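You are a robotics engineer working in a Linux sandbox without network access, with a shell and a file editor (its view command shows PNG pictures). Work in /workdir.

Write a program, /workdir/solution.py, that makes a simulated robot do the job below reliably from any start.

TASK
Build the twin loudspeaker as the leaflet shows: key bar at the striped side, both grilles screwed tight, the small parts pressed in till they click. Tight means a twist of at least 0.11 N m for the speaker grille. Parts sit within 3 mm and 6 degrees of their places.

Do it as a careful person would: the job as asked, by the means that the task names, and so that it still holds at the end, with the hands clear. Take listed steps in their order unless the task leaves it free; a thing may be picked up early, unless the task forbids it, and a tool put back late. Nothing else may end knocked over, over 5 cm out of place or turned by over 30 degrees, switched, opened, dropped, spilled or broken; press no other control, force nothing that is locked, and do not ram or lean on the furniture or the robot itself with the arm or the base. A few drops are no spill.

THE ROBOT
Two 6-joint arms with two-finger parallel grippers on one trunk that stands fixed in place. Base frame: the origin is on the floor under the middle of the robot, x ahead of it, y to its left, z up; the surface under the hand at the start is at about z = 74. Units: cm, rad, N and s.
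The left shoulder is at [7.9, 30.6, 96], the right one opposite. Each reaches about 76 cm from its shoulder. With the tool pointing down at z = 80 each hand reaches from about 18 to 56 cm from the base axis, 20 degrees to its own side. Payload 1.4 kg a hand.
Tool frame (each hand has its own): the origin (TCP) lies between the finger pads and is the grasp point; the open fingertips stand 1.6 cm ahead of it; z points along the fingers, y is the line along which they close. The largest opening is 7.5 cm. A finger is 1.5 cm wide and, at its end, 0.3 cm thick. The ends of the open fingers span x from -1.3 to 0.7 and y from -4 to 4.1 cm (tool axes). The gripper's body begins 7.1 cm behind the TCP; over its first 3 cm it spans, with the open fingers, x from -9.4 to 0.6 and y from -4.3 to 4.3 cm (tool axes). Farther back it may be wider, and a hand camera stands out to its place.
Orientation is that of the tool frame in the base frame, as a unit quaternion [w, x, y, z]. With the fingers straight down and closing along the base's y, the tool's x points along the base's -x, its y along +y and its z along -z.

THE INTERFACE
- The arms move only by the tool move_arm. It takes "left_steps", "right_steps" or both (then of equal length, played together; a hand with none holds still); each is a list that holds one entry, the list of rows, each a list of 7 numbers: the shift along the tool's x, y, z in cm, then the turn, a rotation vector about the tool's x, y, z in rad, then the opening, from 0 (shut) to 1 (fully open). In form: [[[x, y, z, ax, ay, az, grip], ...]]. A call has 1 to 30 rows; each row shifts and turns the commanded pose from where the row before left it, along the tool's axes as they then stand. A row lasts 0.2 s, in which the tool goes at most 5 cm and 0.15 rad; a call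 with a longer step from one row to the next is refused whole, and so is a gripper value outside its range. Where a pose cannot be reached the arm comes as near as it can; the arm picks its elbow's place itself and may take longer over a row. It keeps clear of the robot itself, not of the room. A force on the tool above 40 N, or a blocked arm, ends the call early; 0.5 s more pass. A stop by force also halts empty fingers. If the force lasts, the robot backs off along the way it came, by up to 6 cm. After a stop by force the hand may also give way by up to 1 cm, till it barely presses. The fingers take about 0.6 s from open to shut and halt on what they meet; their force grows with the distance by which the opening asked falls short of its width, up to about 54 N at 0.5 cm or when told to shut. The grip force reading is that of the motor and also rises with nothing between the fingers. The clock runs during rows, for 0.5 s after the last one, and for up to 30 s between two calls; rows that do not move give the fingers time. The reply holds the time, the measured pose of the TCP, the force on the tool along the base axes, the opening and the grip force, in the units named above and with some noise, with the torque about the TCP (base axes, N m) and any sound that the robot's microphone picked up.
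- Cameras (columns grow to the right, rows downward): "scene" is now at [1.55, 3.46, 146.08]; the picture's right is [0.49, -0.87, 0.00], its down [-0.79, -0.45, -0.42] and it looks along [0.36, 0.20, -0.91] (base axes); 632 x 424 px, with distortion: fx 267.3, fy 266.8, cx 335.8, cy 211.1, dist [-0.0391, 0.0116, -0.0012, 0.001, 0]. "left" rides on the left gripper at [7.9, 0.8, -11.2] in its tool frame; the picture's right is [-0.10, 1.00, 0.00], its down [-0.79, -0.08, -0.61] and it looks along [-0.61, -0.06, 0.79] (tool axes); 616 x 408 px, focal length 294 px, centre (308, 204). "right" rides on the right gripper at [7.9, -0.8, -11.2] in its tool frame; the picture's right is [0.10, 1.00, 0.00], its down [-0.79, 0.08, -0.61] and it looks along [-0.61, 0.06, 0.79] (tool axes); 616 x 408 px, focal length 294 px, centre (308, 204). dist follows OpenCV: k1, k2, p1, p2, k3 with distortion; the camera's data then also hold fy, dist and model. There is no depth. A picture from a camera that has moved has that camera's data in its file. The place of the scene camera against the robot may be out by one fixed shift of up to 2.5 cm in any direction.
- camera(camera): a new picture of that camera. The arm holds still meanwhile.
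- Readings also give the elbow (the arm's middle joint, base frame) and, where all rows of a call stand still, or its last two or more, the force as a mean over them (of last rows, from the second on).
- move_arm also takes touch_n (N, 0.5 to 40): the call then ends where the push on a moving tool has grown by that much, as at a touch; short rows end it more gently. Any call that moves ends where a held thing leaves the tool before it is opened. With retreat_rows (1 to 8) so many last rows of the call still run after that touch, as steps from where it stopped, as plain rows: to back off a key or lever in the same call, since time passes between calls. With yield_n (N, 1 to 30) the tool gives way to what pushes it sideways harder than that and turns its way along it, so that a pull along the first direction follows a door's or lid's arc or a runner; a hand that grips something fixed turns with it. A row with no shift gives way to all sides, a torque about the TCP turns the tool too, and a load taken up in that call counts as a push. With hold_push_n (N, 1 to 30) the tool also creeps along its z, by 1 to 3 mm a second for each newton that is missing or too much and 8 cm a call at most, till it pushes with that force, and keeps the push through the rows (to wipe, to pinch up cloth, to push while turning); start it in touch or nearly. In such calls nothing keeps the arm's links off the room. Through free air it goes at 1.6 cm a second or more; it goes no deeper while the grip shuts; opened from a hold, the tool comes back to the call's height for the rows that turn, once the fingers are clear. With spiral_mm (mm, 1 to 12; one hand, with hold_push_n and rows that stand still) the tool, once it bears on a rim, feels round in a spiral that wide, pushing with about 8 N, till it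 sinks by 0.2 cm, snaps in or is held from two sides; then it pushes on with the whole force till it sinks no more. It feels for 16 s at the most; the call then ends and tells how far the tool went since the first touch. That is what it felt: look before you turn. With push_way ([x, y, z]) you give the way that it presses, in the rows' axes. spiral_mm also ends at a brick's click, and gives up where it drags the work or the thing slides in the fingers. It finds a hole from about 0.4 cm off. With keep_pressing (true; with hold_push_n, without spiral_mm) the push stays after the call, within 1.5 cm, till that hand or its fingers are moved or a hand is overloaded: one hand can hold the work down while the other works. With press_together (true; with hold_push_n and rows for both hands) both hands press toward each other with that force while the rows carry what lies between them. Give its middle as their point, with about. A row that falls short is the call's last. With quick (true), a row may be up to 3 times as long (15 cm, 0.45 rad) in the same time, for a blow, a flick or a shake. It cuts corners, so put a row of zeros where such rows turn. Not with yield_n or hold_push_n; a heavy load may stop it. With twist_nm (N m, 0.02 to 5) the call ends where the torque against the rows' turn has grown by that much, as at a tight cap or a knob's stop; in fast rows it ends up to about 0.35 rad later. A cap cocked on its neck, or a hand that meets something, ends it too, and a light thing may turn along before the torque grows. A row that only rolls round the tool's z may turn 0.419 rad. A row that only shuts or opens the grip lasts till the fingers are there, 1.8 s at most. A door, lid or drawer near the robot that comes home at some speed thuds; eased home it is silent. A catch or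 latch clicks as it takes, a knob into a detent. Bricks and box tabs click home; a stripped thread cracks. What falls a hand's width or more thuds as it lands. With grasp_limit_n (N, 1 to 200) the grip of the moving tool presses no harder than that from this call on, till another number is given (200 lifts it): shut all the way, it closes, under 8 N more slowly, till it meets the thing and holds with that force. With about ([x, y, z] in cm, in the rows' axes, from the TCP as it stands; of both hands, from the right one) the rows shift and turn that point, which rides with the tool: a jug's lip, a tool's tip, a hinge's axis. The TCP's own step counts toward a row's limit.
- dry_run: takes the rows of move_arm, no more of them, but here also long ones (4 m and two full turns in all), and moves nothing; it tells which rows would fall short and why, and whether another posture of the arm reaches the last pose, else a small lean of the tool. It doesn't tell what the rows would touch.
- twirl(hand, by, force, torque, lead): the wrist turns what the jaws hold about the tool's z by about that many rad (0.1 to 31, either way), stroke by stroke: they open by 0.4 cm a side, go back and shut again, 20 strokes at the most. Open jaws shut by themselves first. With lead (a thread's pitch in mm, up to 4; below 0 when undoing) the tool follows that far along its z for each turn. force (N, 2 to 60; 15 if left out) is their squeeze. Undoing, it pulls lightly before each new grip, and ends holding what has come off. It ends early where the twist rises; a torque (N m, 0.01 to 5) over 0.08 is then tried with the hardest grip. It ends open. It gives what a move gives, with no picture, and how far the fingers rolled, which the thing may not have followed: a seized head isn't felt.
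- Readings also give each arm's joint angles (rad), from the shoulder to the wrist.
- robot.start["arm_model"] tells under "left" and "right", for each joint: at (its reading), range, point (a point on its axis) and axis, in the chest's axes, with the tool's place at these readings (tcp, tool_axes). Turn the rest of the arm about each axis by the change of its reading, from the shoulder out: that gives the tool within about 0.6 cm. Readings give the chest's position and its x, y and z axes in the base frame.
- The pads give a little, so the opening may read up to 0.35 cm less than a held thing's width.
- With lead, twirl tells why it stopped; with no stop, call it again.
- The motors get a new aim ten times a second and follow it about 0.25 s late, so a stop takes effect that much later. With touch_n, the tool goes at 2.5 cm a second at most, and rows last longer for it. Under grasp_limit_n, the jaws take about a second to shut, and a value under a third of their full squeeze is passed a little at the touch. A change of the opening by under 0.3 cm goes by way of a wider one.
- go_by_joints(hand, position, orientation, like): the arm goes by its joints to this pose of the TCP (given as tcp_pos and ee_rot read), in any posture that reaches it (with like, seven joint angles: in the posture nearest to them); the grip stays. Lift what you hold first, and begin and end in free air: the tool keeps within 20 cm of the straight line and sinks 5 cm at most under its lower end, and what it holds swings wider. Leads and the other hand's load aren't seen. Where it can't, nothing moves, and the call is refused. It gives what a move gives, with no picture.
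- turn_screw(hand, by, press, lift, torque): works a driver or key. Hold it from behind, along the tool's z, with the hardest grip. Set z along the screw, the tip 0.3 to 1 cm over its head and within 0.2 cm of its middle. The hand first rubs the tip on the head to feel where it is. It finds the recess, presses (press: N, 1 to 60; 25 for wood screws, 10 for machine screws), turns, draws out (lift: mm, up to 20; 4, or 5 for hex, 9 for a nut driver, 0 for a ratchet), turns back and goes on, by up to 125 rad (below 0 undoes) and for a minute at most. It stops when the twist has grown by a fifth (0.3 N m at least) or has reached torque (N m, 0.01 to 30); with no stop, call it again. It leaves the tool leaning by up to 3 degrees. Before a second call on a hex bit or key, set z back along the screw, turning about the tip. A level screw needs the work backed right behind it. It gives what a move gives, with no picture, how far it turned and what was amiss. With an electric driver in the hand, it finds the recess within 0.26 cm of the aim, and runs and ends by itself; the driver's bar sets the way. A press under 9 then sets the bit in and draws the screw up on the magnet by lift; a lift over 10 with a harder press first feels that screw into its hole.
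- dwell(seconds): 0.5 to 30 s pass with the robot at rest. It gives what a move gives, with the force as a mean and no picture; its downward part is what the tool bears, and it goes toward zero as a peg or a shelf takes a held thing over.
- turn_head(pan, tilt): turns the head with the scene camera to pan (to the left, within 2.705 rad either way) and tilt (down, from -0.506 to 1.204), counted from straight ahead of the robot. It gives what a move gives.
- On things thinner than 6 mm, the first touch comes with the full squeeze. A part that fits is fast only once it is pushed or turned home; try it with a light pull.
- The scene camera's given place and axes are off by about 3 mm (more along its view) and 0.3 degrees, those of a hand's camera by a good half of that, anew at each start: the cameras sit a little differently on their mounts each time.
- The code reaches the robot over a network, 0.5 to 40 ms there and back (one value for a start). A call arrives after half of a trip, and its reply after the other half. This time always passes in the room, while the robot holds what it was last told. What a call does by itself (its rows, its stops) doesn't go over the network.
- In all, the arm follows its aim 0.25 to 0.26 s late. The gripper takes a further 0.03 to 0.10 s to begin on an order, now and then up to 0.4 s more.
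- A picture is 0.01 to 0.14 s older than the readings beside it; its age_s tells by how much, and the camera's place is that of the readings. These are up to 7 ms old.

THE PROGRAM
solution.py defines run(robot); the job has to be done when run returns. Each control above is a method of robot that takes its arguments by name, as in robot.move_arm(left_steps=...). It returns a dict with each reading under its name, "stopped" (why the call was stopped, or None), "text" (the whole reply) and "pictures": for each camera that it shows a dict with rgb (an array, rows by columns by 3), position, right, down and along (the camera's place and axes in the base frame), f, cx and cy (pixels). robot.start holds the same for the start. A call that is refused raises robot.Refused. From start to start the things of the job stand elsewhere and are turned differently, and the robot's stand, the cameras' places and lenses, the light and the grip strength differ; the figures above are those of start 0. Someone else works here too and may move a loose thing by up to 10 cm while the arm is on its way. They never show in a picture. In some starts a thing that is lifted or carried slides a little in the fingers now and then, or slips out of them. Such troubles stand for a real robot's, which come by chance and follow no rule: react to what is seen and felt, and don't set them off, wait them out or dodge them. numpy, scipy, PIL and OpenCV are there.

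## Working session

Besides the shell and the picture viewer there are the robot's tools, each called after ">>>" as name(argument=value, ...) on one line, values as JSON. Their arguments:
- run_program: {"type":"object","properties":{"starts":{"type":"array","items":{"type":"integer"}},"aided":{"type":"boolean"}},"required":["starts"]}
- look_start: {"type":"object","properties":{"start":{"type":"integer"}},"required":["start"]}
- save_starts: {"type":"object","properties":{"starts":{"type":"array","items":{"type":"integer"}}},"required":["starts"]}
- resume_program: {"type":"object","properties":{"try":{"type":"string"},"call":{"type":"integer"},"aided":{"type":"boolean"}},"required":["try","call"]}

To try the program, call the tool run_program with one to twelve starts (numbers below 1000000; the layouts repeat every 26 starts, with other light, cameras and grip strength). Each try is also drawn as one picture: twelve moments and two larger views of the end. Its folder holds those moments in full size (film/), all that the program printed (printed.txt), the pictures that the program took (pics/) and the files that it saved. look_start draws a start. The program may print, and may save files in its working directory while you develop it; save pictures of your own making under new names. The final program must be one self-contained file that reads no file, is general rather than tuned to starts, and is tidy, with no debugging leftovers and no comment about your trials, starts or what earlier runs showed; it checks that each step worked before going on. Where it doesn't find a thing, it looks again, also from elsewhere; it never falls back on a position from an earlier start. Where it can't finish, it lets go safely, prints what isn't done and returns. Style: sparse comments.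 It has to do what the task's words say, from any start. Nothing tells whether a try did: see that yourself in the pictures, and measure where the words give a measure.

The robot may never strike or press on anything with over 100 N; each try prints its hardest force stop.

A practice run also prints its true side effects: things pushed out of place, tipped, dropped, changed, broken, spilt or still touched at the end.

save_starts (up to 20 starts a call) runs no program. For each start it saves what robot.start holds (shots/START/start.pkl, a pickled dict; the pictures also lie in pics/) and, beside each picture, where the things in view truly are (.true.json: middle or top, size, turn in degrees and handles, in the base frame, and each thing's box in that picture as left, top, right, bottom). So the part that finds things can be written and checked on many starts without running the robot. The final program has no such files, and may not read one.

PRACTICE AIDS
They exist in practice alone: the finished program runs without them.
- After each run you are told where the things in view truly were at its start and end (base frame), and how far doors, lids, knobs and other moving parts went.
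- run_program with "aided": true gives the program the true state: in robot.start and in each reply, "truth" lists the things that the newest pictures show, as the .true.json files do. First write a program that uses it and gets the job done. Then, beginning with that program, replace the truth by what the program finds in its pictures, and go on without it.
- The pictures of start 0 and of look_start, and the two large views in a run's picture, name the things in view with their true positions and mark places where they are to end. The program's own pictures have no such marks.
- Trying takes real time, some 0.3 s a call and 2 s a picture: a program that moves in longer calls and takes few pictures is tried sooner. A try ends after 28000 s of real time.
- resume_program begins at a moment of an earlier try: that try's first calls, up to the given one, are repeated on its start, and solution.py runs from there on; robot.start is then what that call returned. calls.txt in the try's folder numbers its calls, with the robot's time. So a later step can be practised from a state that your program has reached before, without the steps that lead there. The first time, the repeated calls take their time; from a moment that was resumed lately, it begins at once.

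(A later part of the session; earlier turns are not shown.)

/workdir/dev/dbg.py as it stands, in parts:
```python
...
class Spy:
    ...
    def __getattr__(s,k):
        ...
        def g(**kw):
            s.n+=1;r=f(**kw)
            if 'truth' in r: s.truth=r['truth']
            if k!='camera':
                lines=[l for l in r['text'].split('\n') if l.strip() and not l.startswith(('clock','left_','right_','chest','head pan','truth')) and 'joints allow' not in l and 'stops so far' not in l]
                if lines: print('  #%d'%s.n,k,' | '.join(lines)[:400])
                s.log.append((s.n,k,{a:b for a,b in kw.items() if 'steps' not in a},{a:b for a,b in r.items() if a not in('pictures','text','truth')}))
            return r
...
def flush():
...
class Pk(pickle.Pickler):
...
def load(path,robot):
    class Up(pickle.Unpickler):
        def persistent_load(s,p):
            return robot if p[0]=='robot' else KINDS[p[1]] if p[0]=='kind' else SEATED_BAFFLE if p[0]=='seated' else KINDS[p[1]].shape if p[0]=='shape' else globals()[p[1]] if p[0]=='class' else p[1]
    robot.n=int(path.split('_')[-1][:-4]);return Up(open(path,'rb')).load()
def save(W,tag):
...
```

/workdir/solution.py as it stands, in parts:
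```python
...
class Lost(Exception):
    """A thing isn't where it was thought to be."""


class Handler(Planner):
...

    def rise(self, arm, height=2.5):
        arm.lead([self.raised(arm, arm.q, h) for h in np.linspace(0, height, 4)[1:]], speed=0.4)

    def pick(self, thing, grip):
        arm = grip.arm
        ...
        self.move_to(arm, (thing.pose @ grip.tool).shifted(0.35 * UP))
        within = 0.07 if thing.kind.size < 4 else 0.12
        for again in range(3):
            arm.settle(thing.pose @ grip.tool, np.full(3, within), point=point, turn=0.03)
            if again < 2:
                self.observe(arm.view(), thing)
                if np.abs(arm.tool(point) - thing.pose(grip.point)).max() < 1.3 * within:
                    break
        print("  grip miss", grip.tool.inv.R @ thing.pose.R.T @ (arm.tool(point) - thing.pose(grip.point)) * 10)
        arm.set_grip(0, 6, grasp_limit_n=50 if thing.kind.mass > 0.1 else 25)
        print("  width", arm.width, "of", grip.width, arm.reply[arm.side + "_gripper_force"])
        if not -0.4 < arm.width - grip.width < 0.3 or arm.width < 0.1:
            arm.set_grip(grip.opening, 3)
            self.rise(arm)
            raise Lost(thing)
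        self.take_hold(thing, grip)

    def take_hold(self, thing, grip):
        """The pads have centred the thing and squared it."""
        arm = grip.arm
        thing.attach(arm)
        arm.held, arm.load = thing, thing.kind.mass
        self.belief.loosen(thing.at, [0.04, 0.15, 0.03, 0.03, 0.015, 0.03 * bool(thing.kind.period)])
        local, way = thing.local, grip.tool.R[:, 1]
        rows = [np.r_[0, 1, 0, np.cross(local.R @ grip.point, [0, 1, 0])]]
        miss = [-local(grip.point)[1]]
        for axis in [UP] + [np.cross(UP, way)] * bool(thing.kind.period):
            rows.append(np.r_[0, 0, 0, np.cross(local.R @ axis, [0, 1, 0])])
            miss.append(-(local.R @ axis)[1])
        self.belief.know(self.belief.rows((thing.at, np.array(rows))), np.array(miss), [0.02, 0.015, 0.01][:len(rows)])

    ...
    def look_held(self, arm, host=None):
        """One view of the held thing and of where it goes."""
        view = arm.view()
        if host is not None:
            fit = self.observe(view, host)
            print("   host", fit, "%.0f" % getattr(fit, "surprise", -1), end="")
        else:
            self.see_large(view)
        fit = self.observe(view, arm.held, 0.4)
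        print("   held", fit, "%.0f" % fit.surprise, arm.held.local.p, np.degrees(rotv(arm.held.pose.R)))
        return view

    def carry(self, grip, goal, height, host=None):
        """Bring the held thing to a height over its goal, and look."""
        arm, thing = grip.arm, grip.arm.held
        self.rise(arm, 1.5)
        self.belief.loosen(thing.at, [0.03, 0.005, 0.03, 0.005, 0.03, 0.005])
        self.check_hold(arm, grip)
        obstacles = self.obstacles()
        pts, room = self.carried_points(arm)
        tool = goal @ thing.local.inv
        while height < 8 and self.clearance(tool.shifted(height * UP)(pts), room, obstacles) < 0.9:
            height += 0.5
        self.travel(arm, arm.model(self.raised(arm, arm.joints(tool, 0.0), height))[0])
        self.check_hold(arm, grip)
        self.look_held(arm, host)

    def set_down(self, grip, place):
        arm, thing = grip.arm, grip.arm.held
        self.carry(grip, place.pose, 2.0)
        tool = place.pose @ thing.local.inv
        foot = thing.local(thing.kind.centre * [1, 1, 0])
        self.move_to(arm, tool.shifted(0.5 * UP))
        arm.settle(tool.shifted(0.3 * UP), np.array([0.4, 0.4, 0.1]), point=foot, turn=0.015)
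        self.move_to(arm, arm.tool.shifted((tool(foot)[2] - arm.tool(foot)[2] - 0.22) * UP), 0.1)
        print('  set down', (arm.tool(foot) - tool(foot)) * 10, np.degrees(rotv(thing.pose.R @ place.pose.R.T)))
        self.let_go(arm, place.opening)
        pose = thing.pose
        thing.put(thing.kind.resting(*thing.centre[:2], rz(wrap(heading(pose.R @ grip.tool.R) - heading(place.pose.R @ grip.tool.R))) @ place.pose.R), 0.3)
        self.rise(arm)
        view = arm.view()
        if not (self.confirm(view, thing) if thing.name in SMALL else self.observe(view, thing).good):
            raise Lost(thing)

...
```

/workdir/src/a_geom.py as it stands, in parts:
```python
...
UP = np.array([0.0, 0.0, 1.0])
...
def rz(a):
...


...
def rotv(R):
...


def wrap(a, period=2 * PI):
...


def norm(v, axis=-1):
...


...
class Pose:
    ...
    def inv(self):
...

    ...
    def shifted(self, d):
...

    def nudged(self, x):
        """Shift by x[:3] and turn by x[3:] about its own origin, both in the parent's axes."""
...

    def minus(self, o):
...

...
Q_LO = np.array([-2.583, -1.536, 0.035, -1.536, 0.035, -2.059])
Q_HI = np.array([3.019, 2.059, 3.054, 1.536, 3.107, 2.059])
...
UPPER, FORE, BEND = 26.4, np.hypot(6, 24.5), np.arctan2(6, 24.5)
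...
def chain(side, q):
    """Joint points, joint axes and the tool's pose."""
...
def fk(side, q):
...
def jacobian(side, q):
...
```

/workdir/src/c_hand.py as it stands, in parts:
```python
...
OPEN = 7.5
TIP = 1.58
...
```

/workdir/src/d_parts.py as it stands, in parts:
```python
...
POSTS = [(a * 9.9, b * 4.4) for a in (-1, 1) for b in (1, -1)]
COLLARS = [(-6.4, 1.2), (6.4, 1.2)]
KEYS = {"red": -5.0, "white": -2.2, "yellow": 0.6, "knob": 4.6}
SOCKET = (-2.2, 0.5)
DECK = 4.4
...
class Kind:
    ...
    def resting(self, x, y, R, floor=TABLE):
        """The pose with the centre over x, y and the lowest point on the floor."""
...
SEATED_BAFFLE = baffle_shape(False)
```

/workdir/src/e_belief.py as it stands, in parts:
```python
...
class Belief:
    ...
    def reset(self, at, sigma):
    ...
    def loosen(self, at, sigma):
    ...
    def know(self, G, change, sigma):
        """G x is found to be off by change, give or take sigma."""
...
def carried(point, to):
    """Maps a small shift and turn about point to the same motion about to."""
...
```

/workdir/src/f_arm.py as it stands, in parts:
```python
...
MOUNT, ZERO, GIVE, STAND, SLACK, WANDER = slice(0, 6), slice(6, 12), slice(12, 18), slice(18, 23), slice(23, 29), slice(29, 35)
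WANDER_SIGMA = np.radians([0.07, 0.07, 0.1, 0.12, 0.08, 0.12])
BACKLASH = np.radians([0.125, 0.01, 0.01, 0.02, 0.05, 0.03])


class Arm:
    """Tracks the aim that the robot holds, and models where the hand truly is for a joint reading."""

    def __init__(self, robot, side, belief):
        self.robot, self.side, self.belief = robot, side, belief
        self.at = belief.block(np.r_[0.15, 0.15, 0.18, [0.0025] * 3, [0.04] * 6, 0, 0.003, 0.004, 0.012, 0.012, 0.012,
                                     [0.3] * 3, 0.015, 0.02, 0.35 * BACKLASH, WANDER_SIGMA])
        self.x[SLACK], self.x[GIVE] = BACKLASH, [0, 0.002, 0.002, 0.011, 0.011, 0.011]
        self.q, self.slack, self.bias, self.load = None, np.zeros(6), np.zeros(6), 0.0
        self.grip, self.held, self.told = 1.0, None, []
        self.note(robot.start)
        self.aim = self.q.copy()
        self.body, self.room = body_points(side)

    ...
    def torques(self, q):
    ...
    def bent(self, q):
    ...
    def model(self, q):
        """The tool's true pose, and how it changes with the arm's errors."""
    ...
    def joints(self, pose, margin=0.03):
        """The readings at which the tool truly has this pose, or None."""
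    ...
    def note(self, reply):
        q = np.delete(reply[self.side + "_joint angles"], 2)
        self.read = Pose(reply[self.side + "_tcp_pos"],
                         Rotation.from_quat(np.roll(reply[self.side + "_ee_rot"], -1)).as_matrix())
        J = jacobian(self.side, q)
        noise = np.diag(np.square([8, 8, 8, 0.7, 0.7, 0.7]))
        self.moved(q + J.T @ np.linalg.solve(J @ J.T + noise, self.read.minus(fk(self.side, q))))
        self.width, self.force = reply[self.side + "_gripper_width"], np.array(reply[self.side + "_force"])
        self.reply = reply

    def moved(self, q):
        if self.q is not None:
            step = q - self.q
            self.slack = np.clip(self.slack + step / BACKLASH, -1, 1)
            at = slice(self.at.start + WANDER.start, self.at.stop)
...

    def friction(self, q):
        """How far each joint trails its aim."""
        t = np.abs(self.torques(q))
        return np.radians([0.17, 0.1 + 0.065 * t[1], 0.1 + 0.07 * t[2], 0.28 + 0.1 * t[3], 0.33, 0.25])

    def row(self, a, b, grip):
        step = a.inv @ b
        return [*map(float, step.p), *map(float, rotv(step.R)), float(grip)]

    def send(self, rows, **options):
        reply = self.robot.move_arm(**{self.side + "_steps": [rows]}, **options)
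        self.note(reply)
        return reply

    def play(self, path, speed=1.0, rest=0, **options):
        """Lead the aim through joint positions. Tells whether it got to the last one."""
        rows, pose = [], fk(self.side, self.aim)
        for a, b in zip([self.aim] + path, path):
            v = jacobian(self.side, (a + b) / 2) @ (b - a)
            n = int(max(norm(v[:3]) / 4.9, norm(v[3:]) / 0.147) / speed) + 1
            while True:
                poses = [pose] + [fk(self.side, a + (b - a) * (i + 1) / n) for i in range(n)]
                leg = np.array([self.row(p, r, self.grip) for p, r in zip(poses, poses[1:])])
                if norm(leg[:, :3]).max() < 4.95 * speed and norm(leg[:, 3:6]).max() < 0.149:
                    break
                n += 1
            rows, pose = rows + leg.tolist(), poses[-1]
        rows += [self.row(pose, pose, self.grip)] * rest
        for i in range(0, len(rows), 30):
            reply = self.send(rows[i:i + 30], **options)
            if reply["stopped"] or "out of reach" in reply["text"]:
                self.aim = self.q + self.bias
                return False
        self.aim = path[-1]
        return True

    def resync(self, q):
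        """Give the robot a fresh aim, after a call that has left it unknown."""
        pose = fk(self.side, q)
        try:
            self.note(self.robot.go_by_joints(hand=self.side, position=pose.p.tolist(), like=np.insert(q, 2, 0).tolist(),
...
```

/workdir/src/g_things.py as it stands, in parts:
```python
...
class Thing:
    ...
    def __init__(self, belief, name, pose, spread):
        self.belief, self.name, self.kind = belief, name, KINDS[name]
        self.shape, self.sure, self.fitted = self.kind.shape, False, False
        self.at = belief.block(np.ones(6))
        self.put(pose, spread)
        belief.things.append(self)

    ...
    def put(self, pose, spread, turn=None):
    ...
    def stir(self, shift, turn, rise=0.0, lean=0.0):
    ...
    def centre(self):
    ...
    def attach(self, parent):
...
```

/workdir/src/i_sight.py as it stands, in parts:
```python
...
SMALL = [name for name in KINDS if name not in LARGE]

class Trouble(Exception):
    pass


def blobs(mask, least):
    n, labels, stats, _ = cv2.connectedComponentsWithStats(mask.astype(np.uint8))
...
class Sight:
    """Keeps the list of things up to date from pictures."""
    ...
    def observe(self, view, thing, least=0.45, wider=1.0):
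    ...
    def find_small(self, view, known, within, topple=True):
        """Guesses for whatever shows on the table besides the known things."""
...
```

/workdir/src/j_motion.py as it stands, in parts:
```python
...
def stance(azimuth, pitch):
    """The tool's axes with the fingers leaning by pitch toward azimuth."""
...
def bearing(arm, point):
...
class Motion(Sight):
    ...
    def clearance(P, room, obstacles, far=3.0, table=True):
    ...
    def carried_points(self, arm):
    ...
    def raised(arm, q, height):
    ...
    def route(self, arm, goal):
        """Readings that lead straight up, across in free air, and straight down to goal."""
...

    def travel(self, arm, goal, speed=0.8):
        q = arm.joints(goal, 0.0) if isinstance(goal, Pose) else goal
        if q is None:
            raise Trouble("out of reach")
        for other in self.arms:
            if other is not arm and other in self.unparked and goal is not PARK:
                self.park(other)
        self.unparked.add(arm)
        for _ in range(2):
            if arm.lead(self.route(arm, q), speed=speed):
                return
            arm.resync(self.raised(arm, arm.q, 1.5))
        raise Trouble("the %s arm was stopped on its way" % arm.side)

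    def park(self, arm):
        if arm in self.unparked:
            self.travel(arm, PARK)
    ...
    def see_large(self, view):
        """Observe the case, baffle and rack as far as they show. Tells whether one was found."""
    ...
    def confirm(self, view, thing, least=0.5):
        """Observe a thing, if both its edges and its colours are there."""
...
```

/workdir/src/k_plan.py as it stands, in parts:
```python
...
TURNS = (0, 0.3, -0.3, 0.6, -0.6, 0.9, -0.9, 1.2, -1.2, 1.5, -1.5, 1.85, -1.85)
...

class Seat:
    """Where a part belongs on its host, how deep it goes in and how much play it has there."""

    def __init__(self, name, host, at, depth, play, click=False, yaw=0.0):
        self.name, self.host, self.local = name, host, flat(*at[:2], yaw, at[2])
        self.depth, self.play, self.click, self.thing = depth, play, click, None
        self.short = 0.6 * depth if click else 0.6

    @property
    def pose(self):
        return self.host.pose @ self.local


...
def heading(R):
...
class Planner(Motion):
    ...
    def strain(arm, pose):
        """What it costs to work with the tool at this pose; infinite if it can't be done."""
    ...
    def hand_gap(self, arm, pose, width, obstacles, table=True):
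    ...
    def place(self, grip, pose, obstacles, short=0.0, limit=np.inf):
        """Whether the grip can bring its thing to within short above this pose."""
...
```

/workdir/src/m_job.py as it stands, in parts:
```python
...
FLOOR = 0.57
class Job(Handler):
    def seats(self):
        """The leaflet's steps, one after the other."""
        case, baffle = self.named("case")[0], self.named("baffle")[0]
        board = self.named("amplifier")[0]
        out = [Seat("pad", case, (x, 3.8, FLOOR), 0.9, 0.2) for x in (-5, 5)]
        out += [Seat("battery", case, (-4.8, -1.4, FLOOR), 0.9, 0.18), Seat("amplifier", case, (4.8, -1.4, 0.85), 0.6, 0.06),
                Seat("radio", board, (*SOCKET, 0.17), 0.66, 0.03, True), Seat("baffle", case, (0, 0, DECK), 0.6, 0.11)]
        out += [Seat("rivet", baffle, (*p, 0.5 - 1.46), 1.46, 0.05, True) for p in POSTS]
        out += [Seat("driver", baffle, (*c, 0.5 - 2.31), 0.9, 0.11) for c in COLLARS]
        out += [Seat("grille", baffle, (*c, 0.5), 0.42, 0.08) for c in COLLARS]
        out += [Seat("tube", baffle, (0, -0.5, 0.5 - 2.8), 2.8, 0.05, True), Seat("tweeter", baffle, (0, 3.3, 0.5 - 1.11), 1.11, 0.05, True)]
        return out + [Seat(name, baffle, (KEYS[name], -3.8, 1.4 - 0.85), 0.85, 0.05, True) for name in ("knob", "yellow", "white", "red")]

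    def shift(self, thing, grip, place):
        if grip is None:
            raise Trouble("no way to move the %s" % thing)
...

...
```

View /workdir/v/a.png

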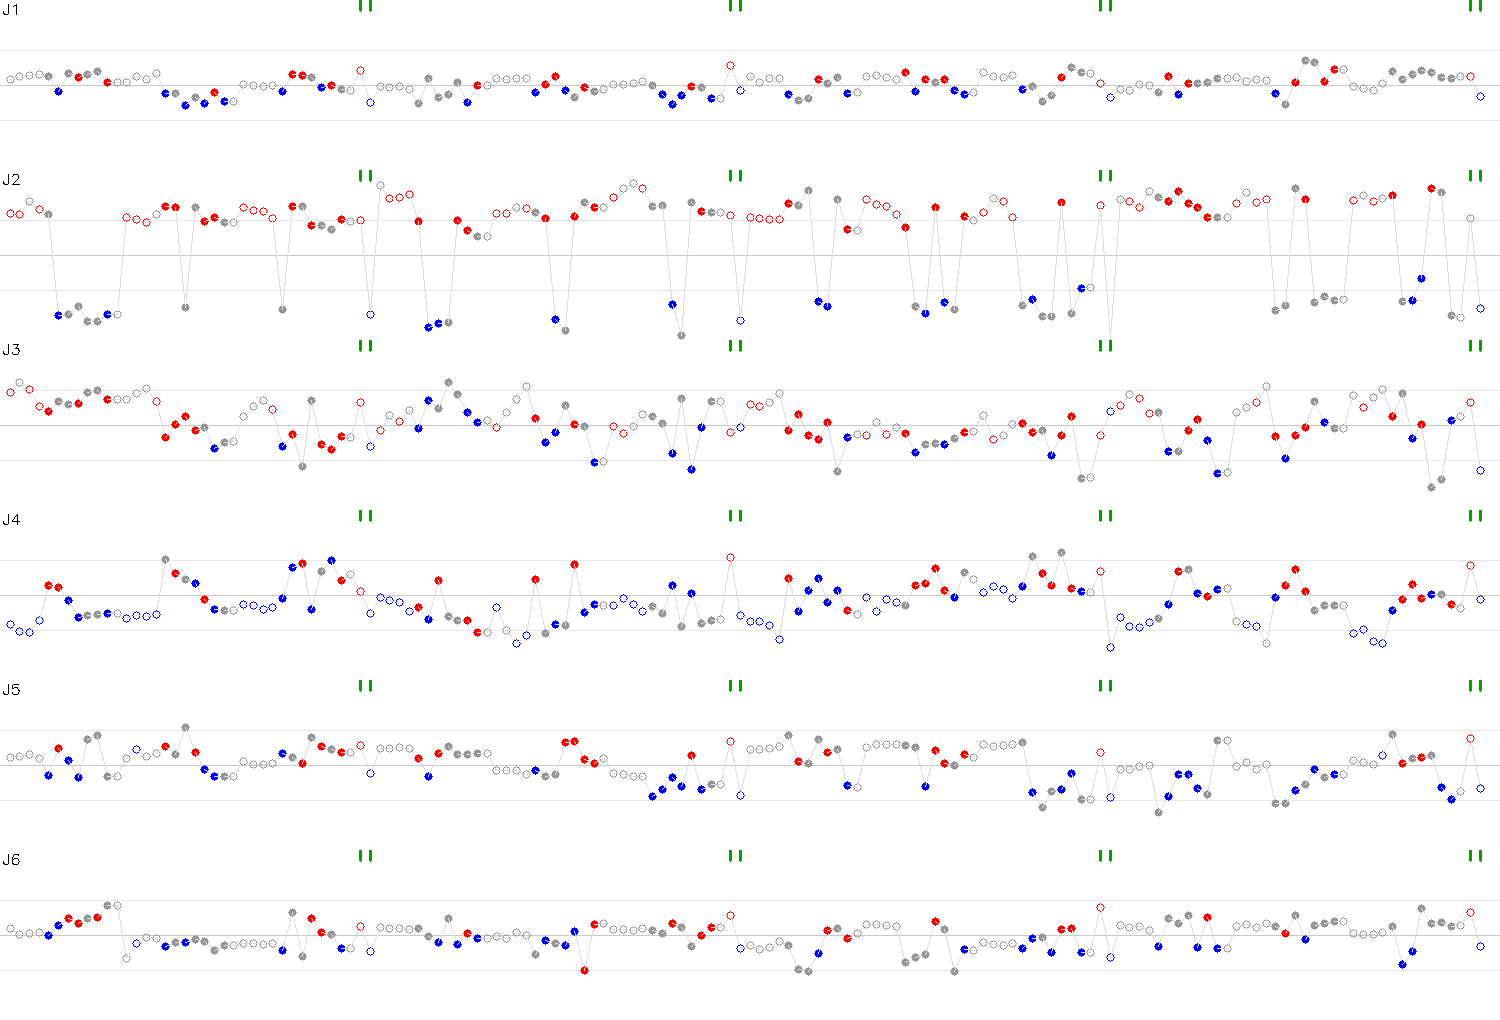

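```bash
cd /workdir; python - <<'E'
import re
s=open('src/f_arm.py').read()
s=s.replace('''BACKLASH = np.radians([0.125, 0.01, 0.01, 0.02, 0.05, 0.03])
''','''BACKLASH = np.radians([0.125, 0.01, 0.01, 0.02, 0.05, 0.03])
STIFFNESS = np.array([80.0, 80, 80, 10, 10, 10])
SMOOTH = [1, 3, 4]


class Trouble(Exception):
    """A step can't be done as planned."""
''')
s=s.replace('''        self.grip, self.held, self.told = 1.0, None, []
''','''        self.grip, self.held, self.told, self.adrift, self.clicks = 1.0, None, [], False, 0
''')
s=s.replace('''        self.reply = reply

''','''        self.reply = reply
        sounds = " ".join(line for line in reply["text"].split("\\n") if line.startswith("heard"))
        self.clicks += "snap" in sounds or "click" in sounds

''')
a=s.index('    def friction(self, q):')
s=s[:a]+'''    def friction(self, q):
        """How far each joint trails its aim."""
        t = np.abs(self.torques(q))
        return np.radians([0.15, 0.1 + 0.068 * t[1], 0.07 + 0.045 * t[2], 0.22 + 0.1 * t[3], 0.3, 0.24])

    def spring(self, q, force, point):
        """How far each joint's aim must lie ahead for a point of the tool to exert a force."""
        pts, axes, tool = chain(self.side, q + self.bent(q))
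        return np.cross(axes, tool(point) - pts) @ force / 100 / STIFFNESS

    def neutral(self, q):
        """The aim at which the joints rest at q without help from their friction."""
        if self.held is None:
            return q + self.bias
        return q + self.bias + self.spring(q, 9.81 * self.load * UP, self.held.local(self.held.kind.centre))

    def row(self, a, b, grip):
        step = a.inv @ b
        return [*map(float, step.p), *map(float, rotv(step.R)), float(grip)]

    def send(self, rows, **options):
        """Play rows. Tells whether the robot's aim has followed them all."""
        self.note(self.robot.move_arm(**{self.side + "_steps": [rows]}, **options))
        if self.reply["stopped"] or "out of reach" in self.reply["text"]:
            self.aim = self.q.copy()
            self.adrift |= "is now the measured one" not in self.reply["text"]
            return False
        return True

    def play(self, path, speed=1.0, rest=0, **options):
        """Lead the aim through joint positions. Tells whether it got to the last one."""
        path = [np.clip(q, np.maximum(Q_LO + 0.01, [-9, -9, BEND + 0.08, -9, -9, -9]), Q_HI - 0.01) for q in path]
        rows, pose = [], fk(self.side, self.aim)
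        for a, b in zip([self.aim] + path, path):
            v = jacobian(self.side, (a + b) / 2) @ (b - a)
            n = int(max(norm(v[:3]) / 4.9, norm(v[3:]) / 0.147) / speed) + 1
            while True:
                poses = [pose] + [fk(self.side, a + (b - a) * (i + 1) / n) for i in range(n)]
                leg = np.array([self.row(p, r, self.grip) for p, r in zip(poses, poses[1:])])
                if norm(leg[:, :3]).max() < 4.95 * speed and norm(leg[:, 3:6]).max() < 0.149:
                    break
                n += 1
            rows, pose = rows + leg.tolist(), poses[-1]
        rows += [self.row(pose, pose, self.grip)] * rest
        if not all(self.send(rows[i:i + 30], **options) for i in range(0, len(rows), 30)):
            return False
        self.aim = path[-1]
        return True

    def resync(self):
        """In free air: give the robot a fresh aim, after a call that has left it unknown."""
        pose, q = self.read, self.q
        try:
            self.note(self.robot.go_by_joints(hand=self.side, position=pose.p.tolist(), like=np.insert(q, 2, 0).tolist(),
                                              orientation=np.roll(Rotation.from_matrix(pose.R).as_quat(), 1).tolist()))
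        except self.robot.Refused:
            return
        self.aim, self.adrift = q, bool(self.reply["stopped"])
        self.bias *= 0.5

    def lead(self, path, **options):
        """Like play, for readings to be reached: the aim runs ahead of them by the joints' friction."""
        aims, way = [], np.clip((self.aim - self.neutral(self.q)) / self.friction(self.q), -1, 1)
        for a, b in zip([self.q] + path, path):
            way = np.clip(way + (b - a) / np.radians(0.1), -1, 1) * (np.abs(b - a) > np.radians(0.03))
            aims.append(self.neutral(b) + way * self.friction(b))
        done = self.play(aims, **options)
        if done and "touch_n" not in options:
            self.bias += 0.2 * np.clip(path[-1] - self.q, -0.01, 0.01) * (np.abs(b - a) > 0.02)
        return done

    def line(self, goal, start=None, step=1.5):
        """Readings along a straight way of the tool, or None."""
        start = start or self.tool
        d = goal.minus(start)
        n = int(max(norm(d[:3]) / step, norm(d[3:]) / 0.14)) + 1
        path = [self.joints(start.nudged(d * (i + 1) / n), 0.0) for i in range(n)]
        return None if any(q is None for q in path) else path

    def poised(self, step):
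        """The aim at which the joints are about to take this step, and the others rest."""
        lag, way = self.aim - self.neutral(self.q), np.sign(step)
        play = self.friction(self.q)
        return self.neutral(self.q) + np.where(step == 0, 0.3 * np.clip(lag, -play, play), way * np.clip(lag * way, play, 2.5 * play))

    def leverage(self, q, point):
        tool, A = self.model(q)
        return carried(tool.p, tool(point)) @ A[:, ZERO]

    def settle(self, goal, within, tries=8, point=(0, 0, 0), turn=0.012):
        """Creep till a point of the tool is within so much of its place. Small errors are left to the wrist."""
        weight = 1 / np.r_[np.zeros(3) + within, np.zeros(3) + turn]
        for left in range(tries, -1, -1):
            miss = np.r_[goal(point) - self.tool(point), goal.minus(self.tool)[3:]] * weight
            if np.abs(miss).max() < 1 or not left:
                break
            step = self.fewest_joints(self.leverage(self.q, point) * weight[:, None], miss)
            if not self.play([self.poised(step) + step]):
                raise Trouble("the %s arm was stopped" % self.side)
        return np.abs(miss).max()

    @staticmethod
    def fewest_joints(J, miss):
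        """The step that removes most of the miss, given that each joint that moves lands a little off."""
        scatter = norm(J, 0) * np.radians([0.09, 0.12, 0.3, 0.13, 0.12, 0.12])
        best = np.inf, None
        for n in range(1, 64):
            use = np.array([n >> j & 1 for j in range(6)], bool)
            step = np.zeros(6)
            step[use] = np.linalg.solve(J[:, use].T @ J[:, use] + np.eye(use.sum()) / 0.04 ** 2, J[:, use].T @ miss)
            cost = norm(miss - J @ step) ** 2 + 0.5 * (scatter[use] ** 2).sum()
            if cost < best[0]:
                best = cost, step
        return best[1]

    def glide(self, shift, point):
        """A short straight move of a point of the tool. The elbow, which sticks and jerks, stays out of it."""
        n = int(norm(shift) / 0.3) + 1
        steps = np.zeros((n + 1, 6))
        for i in range(n):
            steps[i + 1] = steps[i]
            steps[i + 1, SMOOTH] += np.linalg.solve(self.leverage(self.q + steps[i], point)[:3, SMOOTH], shift / n)
        steps *= np.abs(steps[-1]) > np.radians(0.06)
        return self.play(list(self.poised(steps[-1]) + steps))

    def bear(self, force, point):
        """In touch with something: press straight down on it with so many newtons."""
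        ahead = self.spring(self.q, -force * UP, point)
        aim = self.neutral(self.q) + ahead + 0.5 * np.clip(ahead, -self.friction(self.q), self.friction(self.q))
        return self.play(list(np.linspace(self.aim, aim, 5)[1:]), rest=1)

    def set_grip(self, width, rest=1, **options):
        self.grip = float(np.clip(width / OPEN, 0, 1))
        return self.send([[0.0] * 6 + [self.grip]] * rest, **options)
'''
open('src/f_arm.py','w').write(s)
s=open('src/i_sight.py').read()
s=s.replace('''class Trouble(Exception):
    pass


''','')
open('src/i_sight.py','w').write(s)
s=open('src/j_motion.py').read()
s=s.replace('''        for _ in range(2):
            if arm.lead(self.route(arm, q), speed=speed):
                return
            arm.resync(self.raised(arm, arm.q, 1.5))
        raise''','''        for _ in range(2):
            if arm.adrift or norm(arm.aim - arm.q) > 0.05:
                self.rise(arm, 3)
                arm.resync()
            if arm.lead(self.route(arm, q), speed=speed):
                return
            arm.adrift = True
        raise''')
s=s.replace('''    def travel(self, arm, goal''','''    def rise(self, arm, height=2.5):
        arm.lead([self.raised(arm, arm.q, h) for h in np.linspace(0, height, 4)[1:]], speed=0.4)

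    def travel(self, arm, goal''')
open('src/j_motion.py','w').write(s)
s=open('src/k_plan.py').read()
a=s.index('class Seat:');b=s.index('    @property\n    def pose(self):\n        return self.host')
s=s[:a]+'''class Seat:
    """Where a part belongs on its host, how deep it goes in and how much play it has there.
    press, for a part that clicks in, is the height at which fingertips push it home and how far apart."""

    def __init__(self, name, host, at, depth, play, press=None):
        self.name, self.host, self.local = name, host, Pose(at)
        self.depth, self.play, self.press, self.thing = depth, play, press, None
        self.short = 0.45 * depth if press else 0.6

'''+s[b:]
open('src/k_plan.py','w').write(s)
E
cat > src/l_handle.py <<'E'


# ---------------------------------------------------------------- picking, placing and pressing

class Lost(Exception):
    """A thing isn't where it was thought to be."""


def say(*words):
    pass


def lineage(thing):
    return lineage(thing.parent) + [thing] if isinstance(thing.parent, Thing) else [thing]


class Handler(Planner):
    def move_to(self, arm, pose, speed=0.5):
        path = arm.line(pose)
        if path is None or not arm.lead(path, speed=speed):
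            raise Trouble("the %s arm can't go straight on" % arm.side)

    def recognise(self, view, thing):
        if not (self.confirm(view, thing) if thing.name in SMALL and thing.parent is None else self.observe(view, thing).good):
            raise Lost(thing)

    def pick(self, thing, grip):
        arm = grip.arm
        arm.grip = grip.opening / OPEN
        self.travel(arm, (thing.pose @ grip.tool).shifted(3 * UP))
        view = arm.view()
        self.see_large(view)
        self.recognise(view, thing)
        point = grip.tool.inv(grip.point)
        slack = (grip.opening - grip.width) / 2
        if slack < 0.55:
            high = (thing.pose @ grip.tool).shifted(1.2 * UP)
            self.move_to(arm, high)
            arm.settle(high, [0.4 * slack, 0.4 * slack, 0.3], point=point, turn=0.02)
            arm.glide(thing.pose(grip.point) + 0.25 * UP - arm.tool(point), point)
        else:
            self.move_to(arm, (thing.pose @ grip.tool).shifted(0.35 * UP))
        within = 0.07 if thing.kind.size < 4 else 0.12
        for again in range(3):
            arm.settle(thing.pose @ grip.tool, within, point=point, turn=0.02)
            if again < 2:
                self.observe(arm.view(), thing)
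                if np.abs(arm.tool(point) - thing.pose(grip.point)).max() < 1.3 * within:
                    break
        miss = arm.tool(point) - thing.pose(grip.point)
        say("  grip miss", arm.tool.R.T @ miss * 10)
        if norm(miss) > 0.45:
            self.rise(arm)
            raise Lost(thing)
        arm.set_grip(0, 6, grasp_limit_n=50 if thing.kind.mass > 0.1 else 25)
        say("  width", arm.width, "of", grip.width, arm.reply[arm.side + "_gripper_force"])
        if not -0.4 < arm.width - grip.width < 0.3 or arm.width < 0.1:
            arm.set_grip(grip.opening, 3)
            self.rise(arm)
            raise Lost(thing)
        self.take_hold(thing, grip)

    def take_hold(self, thing, grip):
        """The pads have centred the thing and squared it."""
        arm = grip.arm
        thing.attach(arm)
        arm.held, arm.load = thing, thing.kind.mass
        self.belief.loosen(thing.at, [0.04, 0.15, 0.03, 0.03, 0.015, 0.03 * bool(thing.kind.period)])
        local, way = thing.local, grip.tool.R[:, 1]
        rows = [np.r_[0, 1, 0, np.cross(local.R @ grip.point, [0, 1, 0])]]
        miss = [-local(grip.point)[1]]
        for axis in [UP] + [np.cross(UP, way)] * bool(thing.kind.period):
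            rows.append(np.r_[0, 0, 0, np.cross(local.R @ axis, [0, 1, 0])])
            miss.append(-(local.R @ axis)[1])
        self.belief.know(self.belief.rows((thing.at, np.array(rows))), np.array(miss), [0.02, 0.015, 0.01][:len(rows)])

    def let_go(self, arm, opening, host=None):
        """Ease off, open, and draw straight up."""
        thing = arm.held
        arm.play([arm.q + arm.bias], speed=0.2)
        thing.attach(host)
        arm.held, arm.load = None, 0.0
        arm.set_grip(opening, 3)
        arm.glide(1.2 * UP, [0, 0, TIP])

    def check_hold(self, arm, grip):
        if arm.width < min(grip.width - 0.45, 0.75 * grip.width) or arm.width < 0.1:
            thing, arm.held, arm.load = arm.held, None, 0.0
            thing.attach(None)
            raise Lost(thing)

    def look_held(self, arm, host=None):
        """One view of the held thing and of where it goes."""
        view, thing = arm.view(), arm.held
        if host is None:
            self.see_large(view)
        else:
            fits = [self.observe(view, t) for t in lineage(host)]
            say("   hosts", fits, [round(f.surprise) for f in fits], end="")
        fit = self.observe(view, thing, 0.35)
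        say("   held", fit, "%.0f" % fit.surprise, thing.local.p, np.degrees(rotv(thing.pose.R)))
        return view

    def carry(self, grip, goal, height, host=None):
        """Bring the held thing to a height over its goal, and look."""
        arm, thing = grip.arm, grip.arm.held
        arm.glide(1.2 * UP, thing.local.p)
        self.belief.loosen(thing.at, [0.03, 0.005, 0.03, 0.005, 0.03, 0.005])
        self.check_hold(arm, grip)
        obstacles = self.obstacles()
        pts, room = self.carried_points(arm)
        tool = goal @ thing.local.inv
        while height < 8 and self.clearance(tool.shifted(height * UP)(pts), room, obstacles) < 0.9:
            height += 0.5
        q = arm.joints(tool, 0.0)
        if q is None:
            raise Trouble("out of reach")
        self.travel(arm, self.raised(arm, q, height))
        self.check_hold(arm, grip)
        self.look_held(arm, host)

    def set_down(self, grip, place):
        arm, thing = grip.arm, grip.arm.held
        self.carry(grip, place.pose, 2.0)
        tool = place.pose @ thing.local.inv
        foot = thing.local(thing.kind.centre * [1, 1, 0])
        self.move_to(arm, tool.shifted(0.5 * UP))
        arm.settle(tool.shifted(0.3 * UP), [0.4, 0.4, 0.15], point=foot, turn=0.012)
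        arm.glide((tool(foot)[2] - arm.tool(foot)[2] - 0.3) * UP, foot)
        say('  set down', (arm.tool(foot) - tool(foot)) * 10, np.degrees(rotv(thing.pose.R @ place.pose.R.T)))
        self.let_go(arm, place.opening)
        turn = wrap(heading(thing.pose.R @ grip.tool.R) - heading(place.pose.R @ grip.tool.R))
        thing.put(thing.kind.resting(*thing.centre[:2], rz(turn) @ place.pose.R), 0.3)
        self.rise(arm, 1.5)
        self.recognise(arm.view(), thing)

    def enter(self, grip, place, seat):
        """Lead the held thing into its seat as far as the fingers let it. Returns its pose when seated, on its host."""
        arm, thing, host = grip.arm, grip.arm.held, seat.host
        local = host.pose.inv @ place.pose

        def goal(height):
            return (host.pose @ local @ thing.local.inv).shifted(height * UP)

        def miss():
            return thing.pose.minus(host.pose @ local)

        self.carry(grip, place.pose, seat.depth + 1.5, host)
        fine = np.clip(0.7 * seat.play, 0.04, 0.1)
        turn = [0.012, 0.012, np.clip(0.5 * seat.play / thing.kind.radius, 0.005, 0.02) if thing.kind.period else 0.1]
        self.move_to(arm, goal(seat.depth + 0.6))
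        for attempt in range(6):
            for again in range(3):
                arm.settle(goal(seat.depth + 0.25), [fine, fine, 0.11], point=thing.local.p, turn=turn)
                if again < 2:
                    self.look_held(arm, host)
                    if np.abs(miss()[:2]).max() < 1.2 * fine and (np.abs(miss()[3:]) < 1.3 * np.array(turn)).all():
                        break
            say("  aligned", miss()[:3] * 10, np.degrees(miss()[3:]), self.robot.n)
            self.check_hold(arm, grip)
            low = max(seat.depth - 0.75, place.short - 0.15)
            arm.glide(low * UP - miss()[:3], thing.local.p)
            say("  lowered", miss()[:3] * 10, np.degrees(miss()[3:]), "to", low * 10, self.robot.n)
            if miss()[2] < seat.depth - min(0.35, 0.5 * (seat.depth - low)):
                if low > place.short:
                    arm.glide((place.short - 0.2 - miss()[2]) * UP, thing.local.p)
                    say("  down", miss()[:3] * 10, np.degrees(miss()[3:]), self.robot.n)
                return local
            self.look_held(arm, host)
            say("  blocked", miss()[:3] * 10, np.degrees(miss()[3:]), self.robot.n)
            arm.glide((seat.depth + 0.35 - miss()[2]) * UP, thing.local.p)
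            self.belief.loosen(thing.at, [0.03, 0.005, 0.04, 0.005, 0.03, 0.005])
            lineage(host)[0].stir(0.04, 0.003)
        raise Trouble("the %s doesn't go in" % thing.name)

    def insert(self, grip, place, seat):
        arm, thing = grip.arm, grip.arm.held
        local, clicks = self.enter(grip, place, seat), arm.clicks
        for force in (3,) if not seat.press or place.short > 0.05 else (6, 12, 18):
            if arm.clicks == clicks:
                arm.bear(force, thing.local.p)
                say("  bore", force, thing.pose.minus(seat.host.pose @ local)[:3] * 10, arm.force, self.robot.n)
        self.let_go(arm, place.opening, seat.host)
        thing.local, thing.clicked = local, arm.clicks > clicks
        if thing.name == "baffle":
            thing.shape = SEATED_BAFFLE
        self.rise(arm, 1.5)
        self.measure(arm.view(), thing, seat, local)
        if seat.press and not thing.clicked:
            self.press(thing, seat)
            self.measure(arm.view(), thing, seat, local)
        thing.local = local
        self.belief.reset(thing.at, [0.6 * seat.play, 0.6 * seat.play, 0.03, 0.003, 0.003, 0.6 * seat.play / thing.kind.radius])
        thing.fitted, seat.thing = True, thing

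    def measure(self, view, thing, seat, local):
        """How far a part lies from its seat."""
        lineage(seat.host)[0].stir(0.08, 0.006)
        fits = [self.observe(view, t) for t in lineage(seat.host)]
        thing.local = local
        play = seat.play + 0.02
        self.belief.reset(thing.at, [play, play, 0.4, 0.04, 0.04, play / thing.kind.radius if thing.kind.period else 0.001])
        fit = self.observe(view, thing)
        miss = thing.local.minus(local)
        say("  measured", fits, fit, miss[:3] * 10, np.degrees(miss[3:]), self.robot.n)
        return miss

    def press(self, thing, seat):
        """Push a part home with the fingertips."""
        height, span = seat.press
        spot, obstacles, options = thing.pose([0, 0, height]), self.obstacles(thing), []
        for arm in self.arms:
            for turn in (heading(arm.tool.R), *(bearing(arm, spot)[0] + np.array(TURNS))):
                for pitch in (0.08, 0.17, 0.32, 0.46, 0.6):
                    point = np.array([np.interp(pitch, [0.08, 0.25], [0.07, 0.45]), 0, 1.54])
                    R = stance(turn, pitch)
                    tool = Pose(spot - R @ point, R)
                    cost = self.strain(arm, tool) + 0.3 * norm(tool.minus(arm.tool)[3:]) + (arm not in self.unparked)
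                    options.append((cost, arm, tool, point))
        for cost, arm, tool, point in sorted(options, key=lambda o: o[0]):
            if cost < np.inf and self.hand_gap(arm, tool.shifted(-0.2 * UP), span, obstacles) > 0.1:
                break
        else:
            raise Trouble("no way to press the " + thing.name)
        arm.grip, clicks = span / OPEN, arm.clicks
        if norm(tool.minus(arm.tool) * [1, 1, 0.5, 5, 5, 5]) > 3:
            self.travel(arm, tool.shifted(2.5 * UP))
            view = arm.view()
            for t in lineage(thing):
                self.observe(view, t)
        else:
            arm.set_grip(span, 3)
        tool = Pose(thing.pose([0, 0, height]) - tool.R @ point, tool.R)
        self.move_to(arm, tool.shifted(0.6 * UP))
        arm.settle(tool.shifted(0.4 * UP), [0.08, 0.08, 0.2], point=point, turn=0.03)
        arm.glide(tool(point) - arm.tool(point) - 0.35 * UP, point)
        for force in (2, 7, 13, 20, 27):
            if arm.clicks == clicks:
                low = seat.pose([0, 0, height])[2] - arm.tool(point)[2]
                if force == 7 and low < -0.2:
                    arm.glide((low - 0.3) * UP, point)
                arm.bear(force, point)
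                say("  pressed", force, (arm.tool(point) - seat.pose([0, 0, height])) * 10, arm.force, self.robot.n)
        thing.clicked = arm.clicks > clicks
        arm.bear(0, point)
        arm.grip = 3 / OPEN
        self.rise(arm, 2.5)
E
python - <<'E'
s=open('/workdir/src/m_job.py').read()
a=s.index('        out += [Seat("battery"');b=s.index('    def shift(')
s=s[:a]+'''        out += [Seat("battery", case, (-4.8, -1.4, FLOOR), 0.8, 0.18), Seat("amplifier", case, (4.8, -1.4, 0.85), 0.83, 0.06),
                Seat("radio", board, (*SOCKET, 0.17), 0.66, 0.04, (1.38, 0)), Seat("baffle", case, (0, 0, DECK), 0.6, 0.11)]
        out += [Seat("rivet", baffle, (*p, 0.5 - 1.46), 1.46, 0.06, (1.95, 0)) for p in POSTS]
        out += [Seat("driver", baffle, (*c, 0.5 - 2.31), 2.31, 0.3) for c in COLLARS]
        out += [Seat("grille", baffle, (*c, 0.5), 0.7, 0.08) for c in COLLARS]
        out += [Seat("tube", baffle, (0, -0.5, 0.5 - 2.8), 2.8, 0.05, (3.4, 1.85)),
                Seat("tweeter", baffle, (0, 3.3, 0.5 - 1.11), 1.11, 0.05, (1.73, 1.85))]
        return out + [Seat(name, baffle, (KEYS[name], -3.8, 1.4 - 0.85), 0.85, 0.06, (2.15 if name == "knob" else 1.55, 0))
                      for name in ("knob", "yellow", "white", "red")]

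'''+s[b:]
s=s.replace('print(','say(')
open('/workdir/src/m_job.py','w').write(s)
s=open('/workdir/src/g_things.py').read()
s=s.replace("self.shape, self.sure, self.fitted = self.kind.shape, False, False","self.shape, self.sure, self.fitted, self.clicked = self.kind.shape, False, False, False")
open('/workdir/src/g_things.py','w').write(s)
s=open('/workdir/dev/dbg.py').read()
s=s.replace("NAME={","say=print\nNAME={",1)
s=s.replace("    robot.n=int(path.split('_')[-1][:-4]);return Up(open(path,'rb')).load()","""    robot.n=int(path.split('_')[-1][:-4]);W=Up(open(path,'rb')).load()
    for a in W.arms: a.__dict__.setdefault('adrift',False);a.__dict__.setdefault('clicks',0)
    for t in W.things: t.__dict__.setdefault('clicked',False)
    return W""")
s=s.replace("if l.strip() and not l.startswith(('clock','left_','right_','chest','head pan','truth')) and 'joints allow' not in l and 'stops so far' not in l]","if l.strip() and not l.startswith(('clock','left_','right_','chest','head pan','truth','stops so far')) and 'joints allow' not in l]")
s=s.replace("            s.n+=1;r=f(**kw)","            flush();s.n+=1;r=f(**kw)")
open('/workdir/dev/dbg.py','w').write(s)
E
cat > dev/t3.py <<'E'
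Sight.find_small.__defaults__=(False,)
def run(robot):
    robot=Spy(robot);W=load('/workdir/runs/018_start2/state_174.pkl',robot)
    try:
        for seat in W.seats()[3:12]:
            W.fit(seat);save(W,seat.name)
    except Exception: traceback.print_exc()
    flush()
E
./mk.sh dev/dbg.py dev/t3.py; grep -n "stops so far" dev/dbg.py | cut -c1-250
```

```text
14:                lines=[l for l in r['text'].split('\n') if l.strip() and not l.startswith(('clock','left_','right_','chest','head pan','truth','stops so far')) and 'joints allow' not in l]
```

>>> resume_program(try="018_start2", call=174)

```text
start 2: the program ran to its end; ended at 713 s after 463 calls; force stops 0; side effects: twin rivet3 is still touched; picture: runs/021_start2/film.png
truly, at the start (base frame, cm): speaker case middle [53.0, 5.0, 76.5], turned -90.0 degrees; battery pack middle [49.7, 24.8, 74.9], turned 36.0 degrees; amplifier board middle [41.2, 11.5, 74.7], turned 88.0 degrees; damping pad middle [49.3, 33.1, 75.0], turned -110.0 degrees; damping pad middle [35.6, 50.0, 75.0], turned 114.0 degrees; baffle plate middle [36.3, 29.5, 74.7], turned -88.0 degrees; speaker driver middle [32.8, -38.4, 75.5], turned 23.0 degrees; speaker driver middle [40.9, -0.9, 75.5], turned 115.0 degrees; radio module middle [45.7, -35.0, 74.7], turned -166.0 degrees; push rivet middle [57.1, 19.6, 75.0], turned 84.0 degrees; push rivet middle [39.9, -15.6, 75.0], turned -84.0 degrees; push rivet middle [34.4, 9.7, 75.0], turned -67.0 degrees; push rivet middle [44.0, -18.9, 75.0], turned 152.0 degrees; speaker grille middle [40.8, -26.9, 74.6], turned -134.0 degrees; speaker grille middle [45.0, -52.5, 74.6], turned -105.0 degrees; tweeter middle [61.1, -34.0, 75.1], turned 28.0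 degrees
truly, at the end (base frame, cm): speaker case middle [37.5, 9.5, 76.5], turned 1.0 degrees; battery pack middle [32.6, 8.1, 75.5], turned 1.0 degrees; amplifier board middle [42.2, 8.1, 75.6], turned 1.0 degrees; damping pad middle [42.5, 13.4, 75.6], turned -180.0 degrees; damping pad middle [32.5, 13.2, 75.6], turned 1.0 degrees; baffle plate middle [37.5, 9.4, 79.1], turned 1.0 degrees; speaker driver middle [32.8, -38.4, 75.5], turned 23.0 degrees; speaker driver middle [40.9, -0.9, 75.5], turned 115.0 degrees; push rivet middle [27.5, 13.7, 78.6], turned 60.0 degrees; push rivet middle [47.3, 14.1, 78.6], turned -35.0 degrees; push rivet middle [27.6, 4.9, 78.6], turned -78.0 degrees; push rivet middle [47.8, 5.6, 80.8], turned 177.0 degrees; speaker grille middle [45.0, -52.5, 74.6], turned -105.0 degrees; tweeter middle [61.1, -34.0, 75.1], turned 28.0 degrees; bass tube middle [64.6, -44.7, 75.7], turned 121.0 degrees; red button middle [43.7, -10.3, 74.8], turned 41.0 degrees
0]   held match 0.30 of 19 0 [ 0.95 -0.02  2.84] [ 0.41 -2.44 27.45]
  aligned [-0.71  0.54 15.55] [ 0.83 -1.92  3.31] 547
  lowered [ 0.77  1.24 11.88] [ 0.77 -2.01  3.23] to 7.1 548
   hosts [match 0.80 of 174, match 0.75 of 310] [2, 0]   held match 0.33 of 18 0 [ 0.95 -0.02  2.84] [ 0.48 -2.35 27.52]
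  blocked [ 1.09  2.13 12.78] [ 0.88 -2.15  3.25] 549
   hosts [match 0.80 of 180, match 0.75 of 317] [0, 0]   held match 0.34 of 19 0 [ 0.95 -0.02  2.84] [ 0.09 -1.49 27.86]
   hosts [match 0.80 of 185, match 0.76 of 320] [0, 0]   held match 0.30 of 19 0 [ 0.95 -0.02  2.84] [-0.03 -1.79 28.87]
  aligned [-0.79 -1.47 13.91] [ 0.16 -1.3   2.59] 576
  lowered [-0.35  0.14 12.62] [ 0.31 -1.48  2.68] to 7.1 577
   hosts [match 0.80 of 174, match 0.75 of 305] [0, 0]   held match 0.35 of 18 0 [ 0.95 -0.02  2.84] [ 0.1  -1.6  26.94]
  blocked [-0.3   0.47 12.93] [ 0.35 -1.51  2.69] 578
   hosts [match 0.78 of 187, match 0.76 of 313] [2, 0]   held match 0.27 of 19 0 [ 0.95 -0.02  2.84] [ 0.16 -2.1  27.99]
   hosts [match 0.80 of 182, match 0.76 of 317] [0, 0]   held match 0.27 of 19 0 [ 0.95 -0.02  2.84] [ 0.   -1.72 27.69]
  aligned [ 1.05  1.16 15.16] [ 0.27 -1.35  3.42] 605
  lowered [ 1.3   1.67 12.44] [ 0.26 -1.35  3.44] to 7.1 606
   hosts [match 0.80 of 175, match 0.75 of 312] [0, 0]   held match 0.32 of 18 0 [ 0.95 -0.02  2.84] [ 0.04 -1.51 27.71]
  blocked [ 1.5   1.96 12.81] [ 0.28 -1.43  3.46] 607
   hosts [match 0.80 of 178, match 0.77 of 310] [0, 0]   held match 0.23 of 20 4 [ 0.95 -0.02  2.84] [-0.08 -1.02 26.38]
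   hosts [match 0.78 of 184, match 0.77 of 309] [2, 1]   held match 0.27 of 22 8 [ 0.95 -0.02  2.84] [-0.03 -0.91 25.63]
  aligned [-1.58 -0.93 16.21] [-0.17 -0.23  0.89] 634
  lowered [ 0.45  0.89 12.03] [ 0.02 -0.6   0.92] to 7.1 635
   hosts [match 0.80 of 174, match 0.75 of 305] [1, 0]   held match 0.29 of 20 5 [ 0.95 -0.02  2.84] [ 0.01 -0.71 25.12]
  blocked [ 0.68  1.18 12.79] [ 0.09 -0.66  0.9 ] 636
Traceback (most recent call last):
  File "solution.py", line 2397, in run
    W.fit(seat);save(W,seat.name)
    ~~~~~^^^^^^
  File "solution.py", line 2319, in fit
    return self.insert(grip, place, seat)
           ~~~~~~~~~~~^^^^^^^^^^^^^^^^^^^
  File "solution.py", line 2196, in insert
    local, clicks = self.enter(grip, place, seat), arm.clicks
                    ~~~~~~~~~~^^^^^^^^^^^^^^^^^^^
  File "solution.py", line 2192, in enter
    raise Trouble("the %s doesn't go in" % thing.name)
<run_path>.Trouble: the rivet doesn't go in
```

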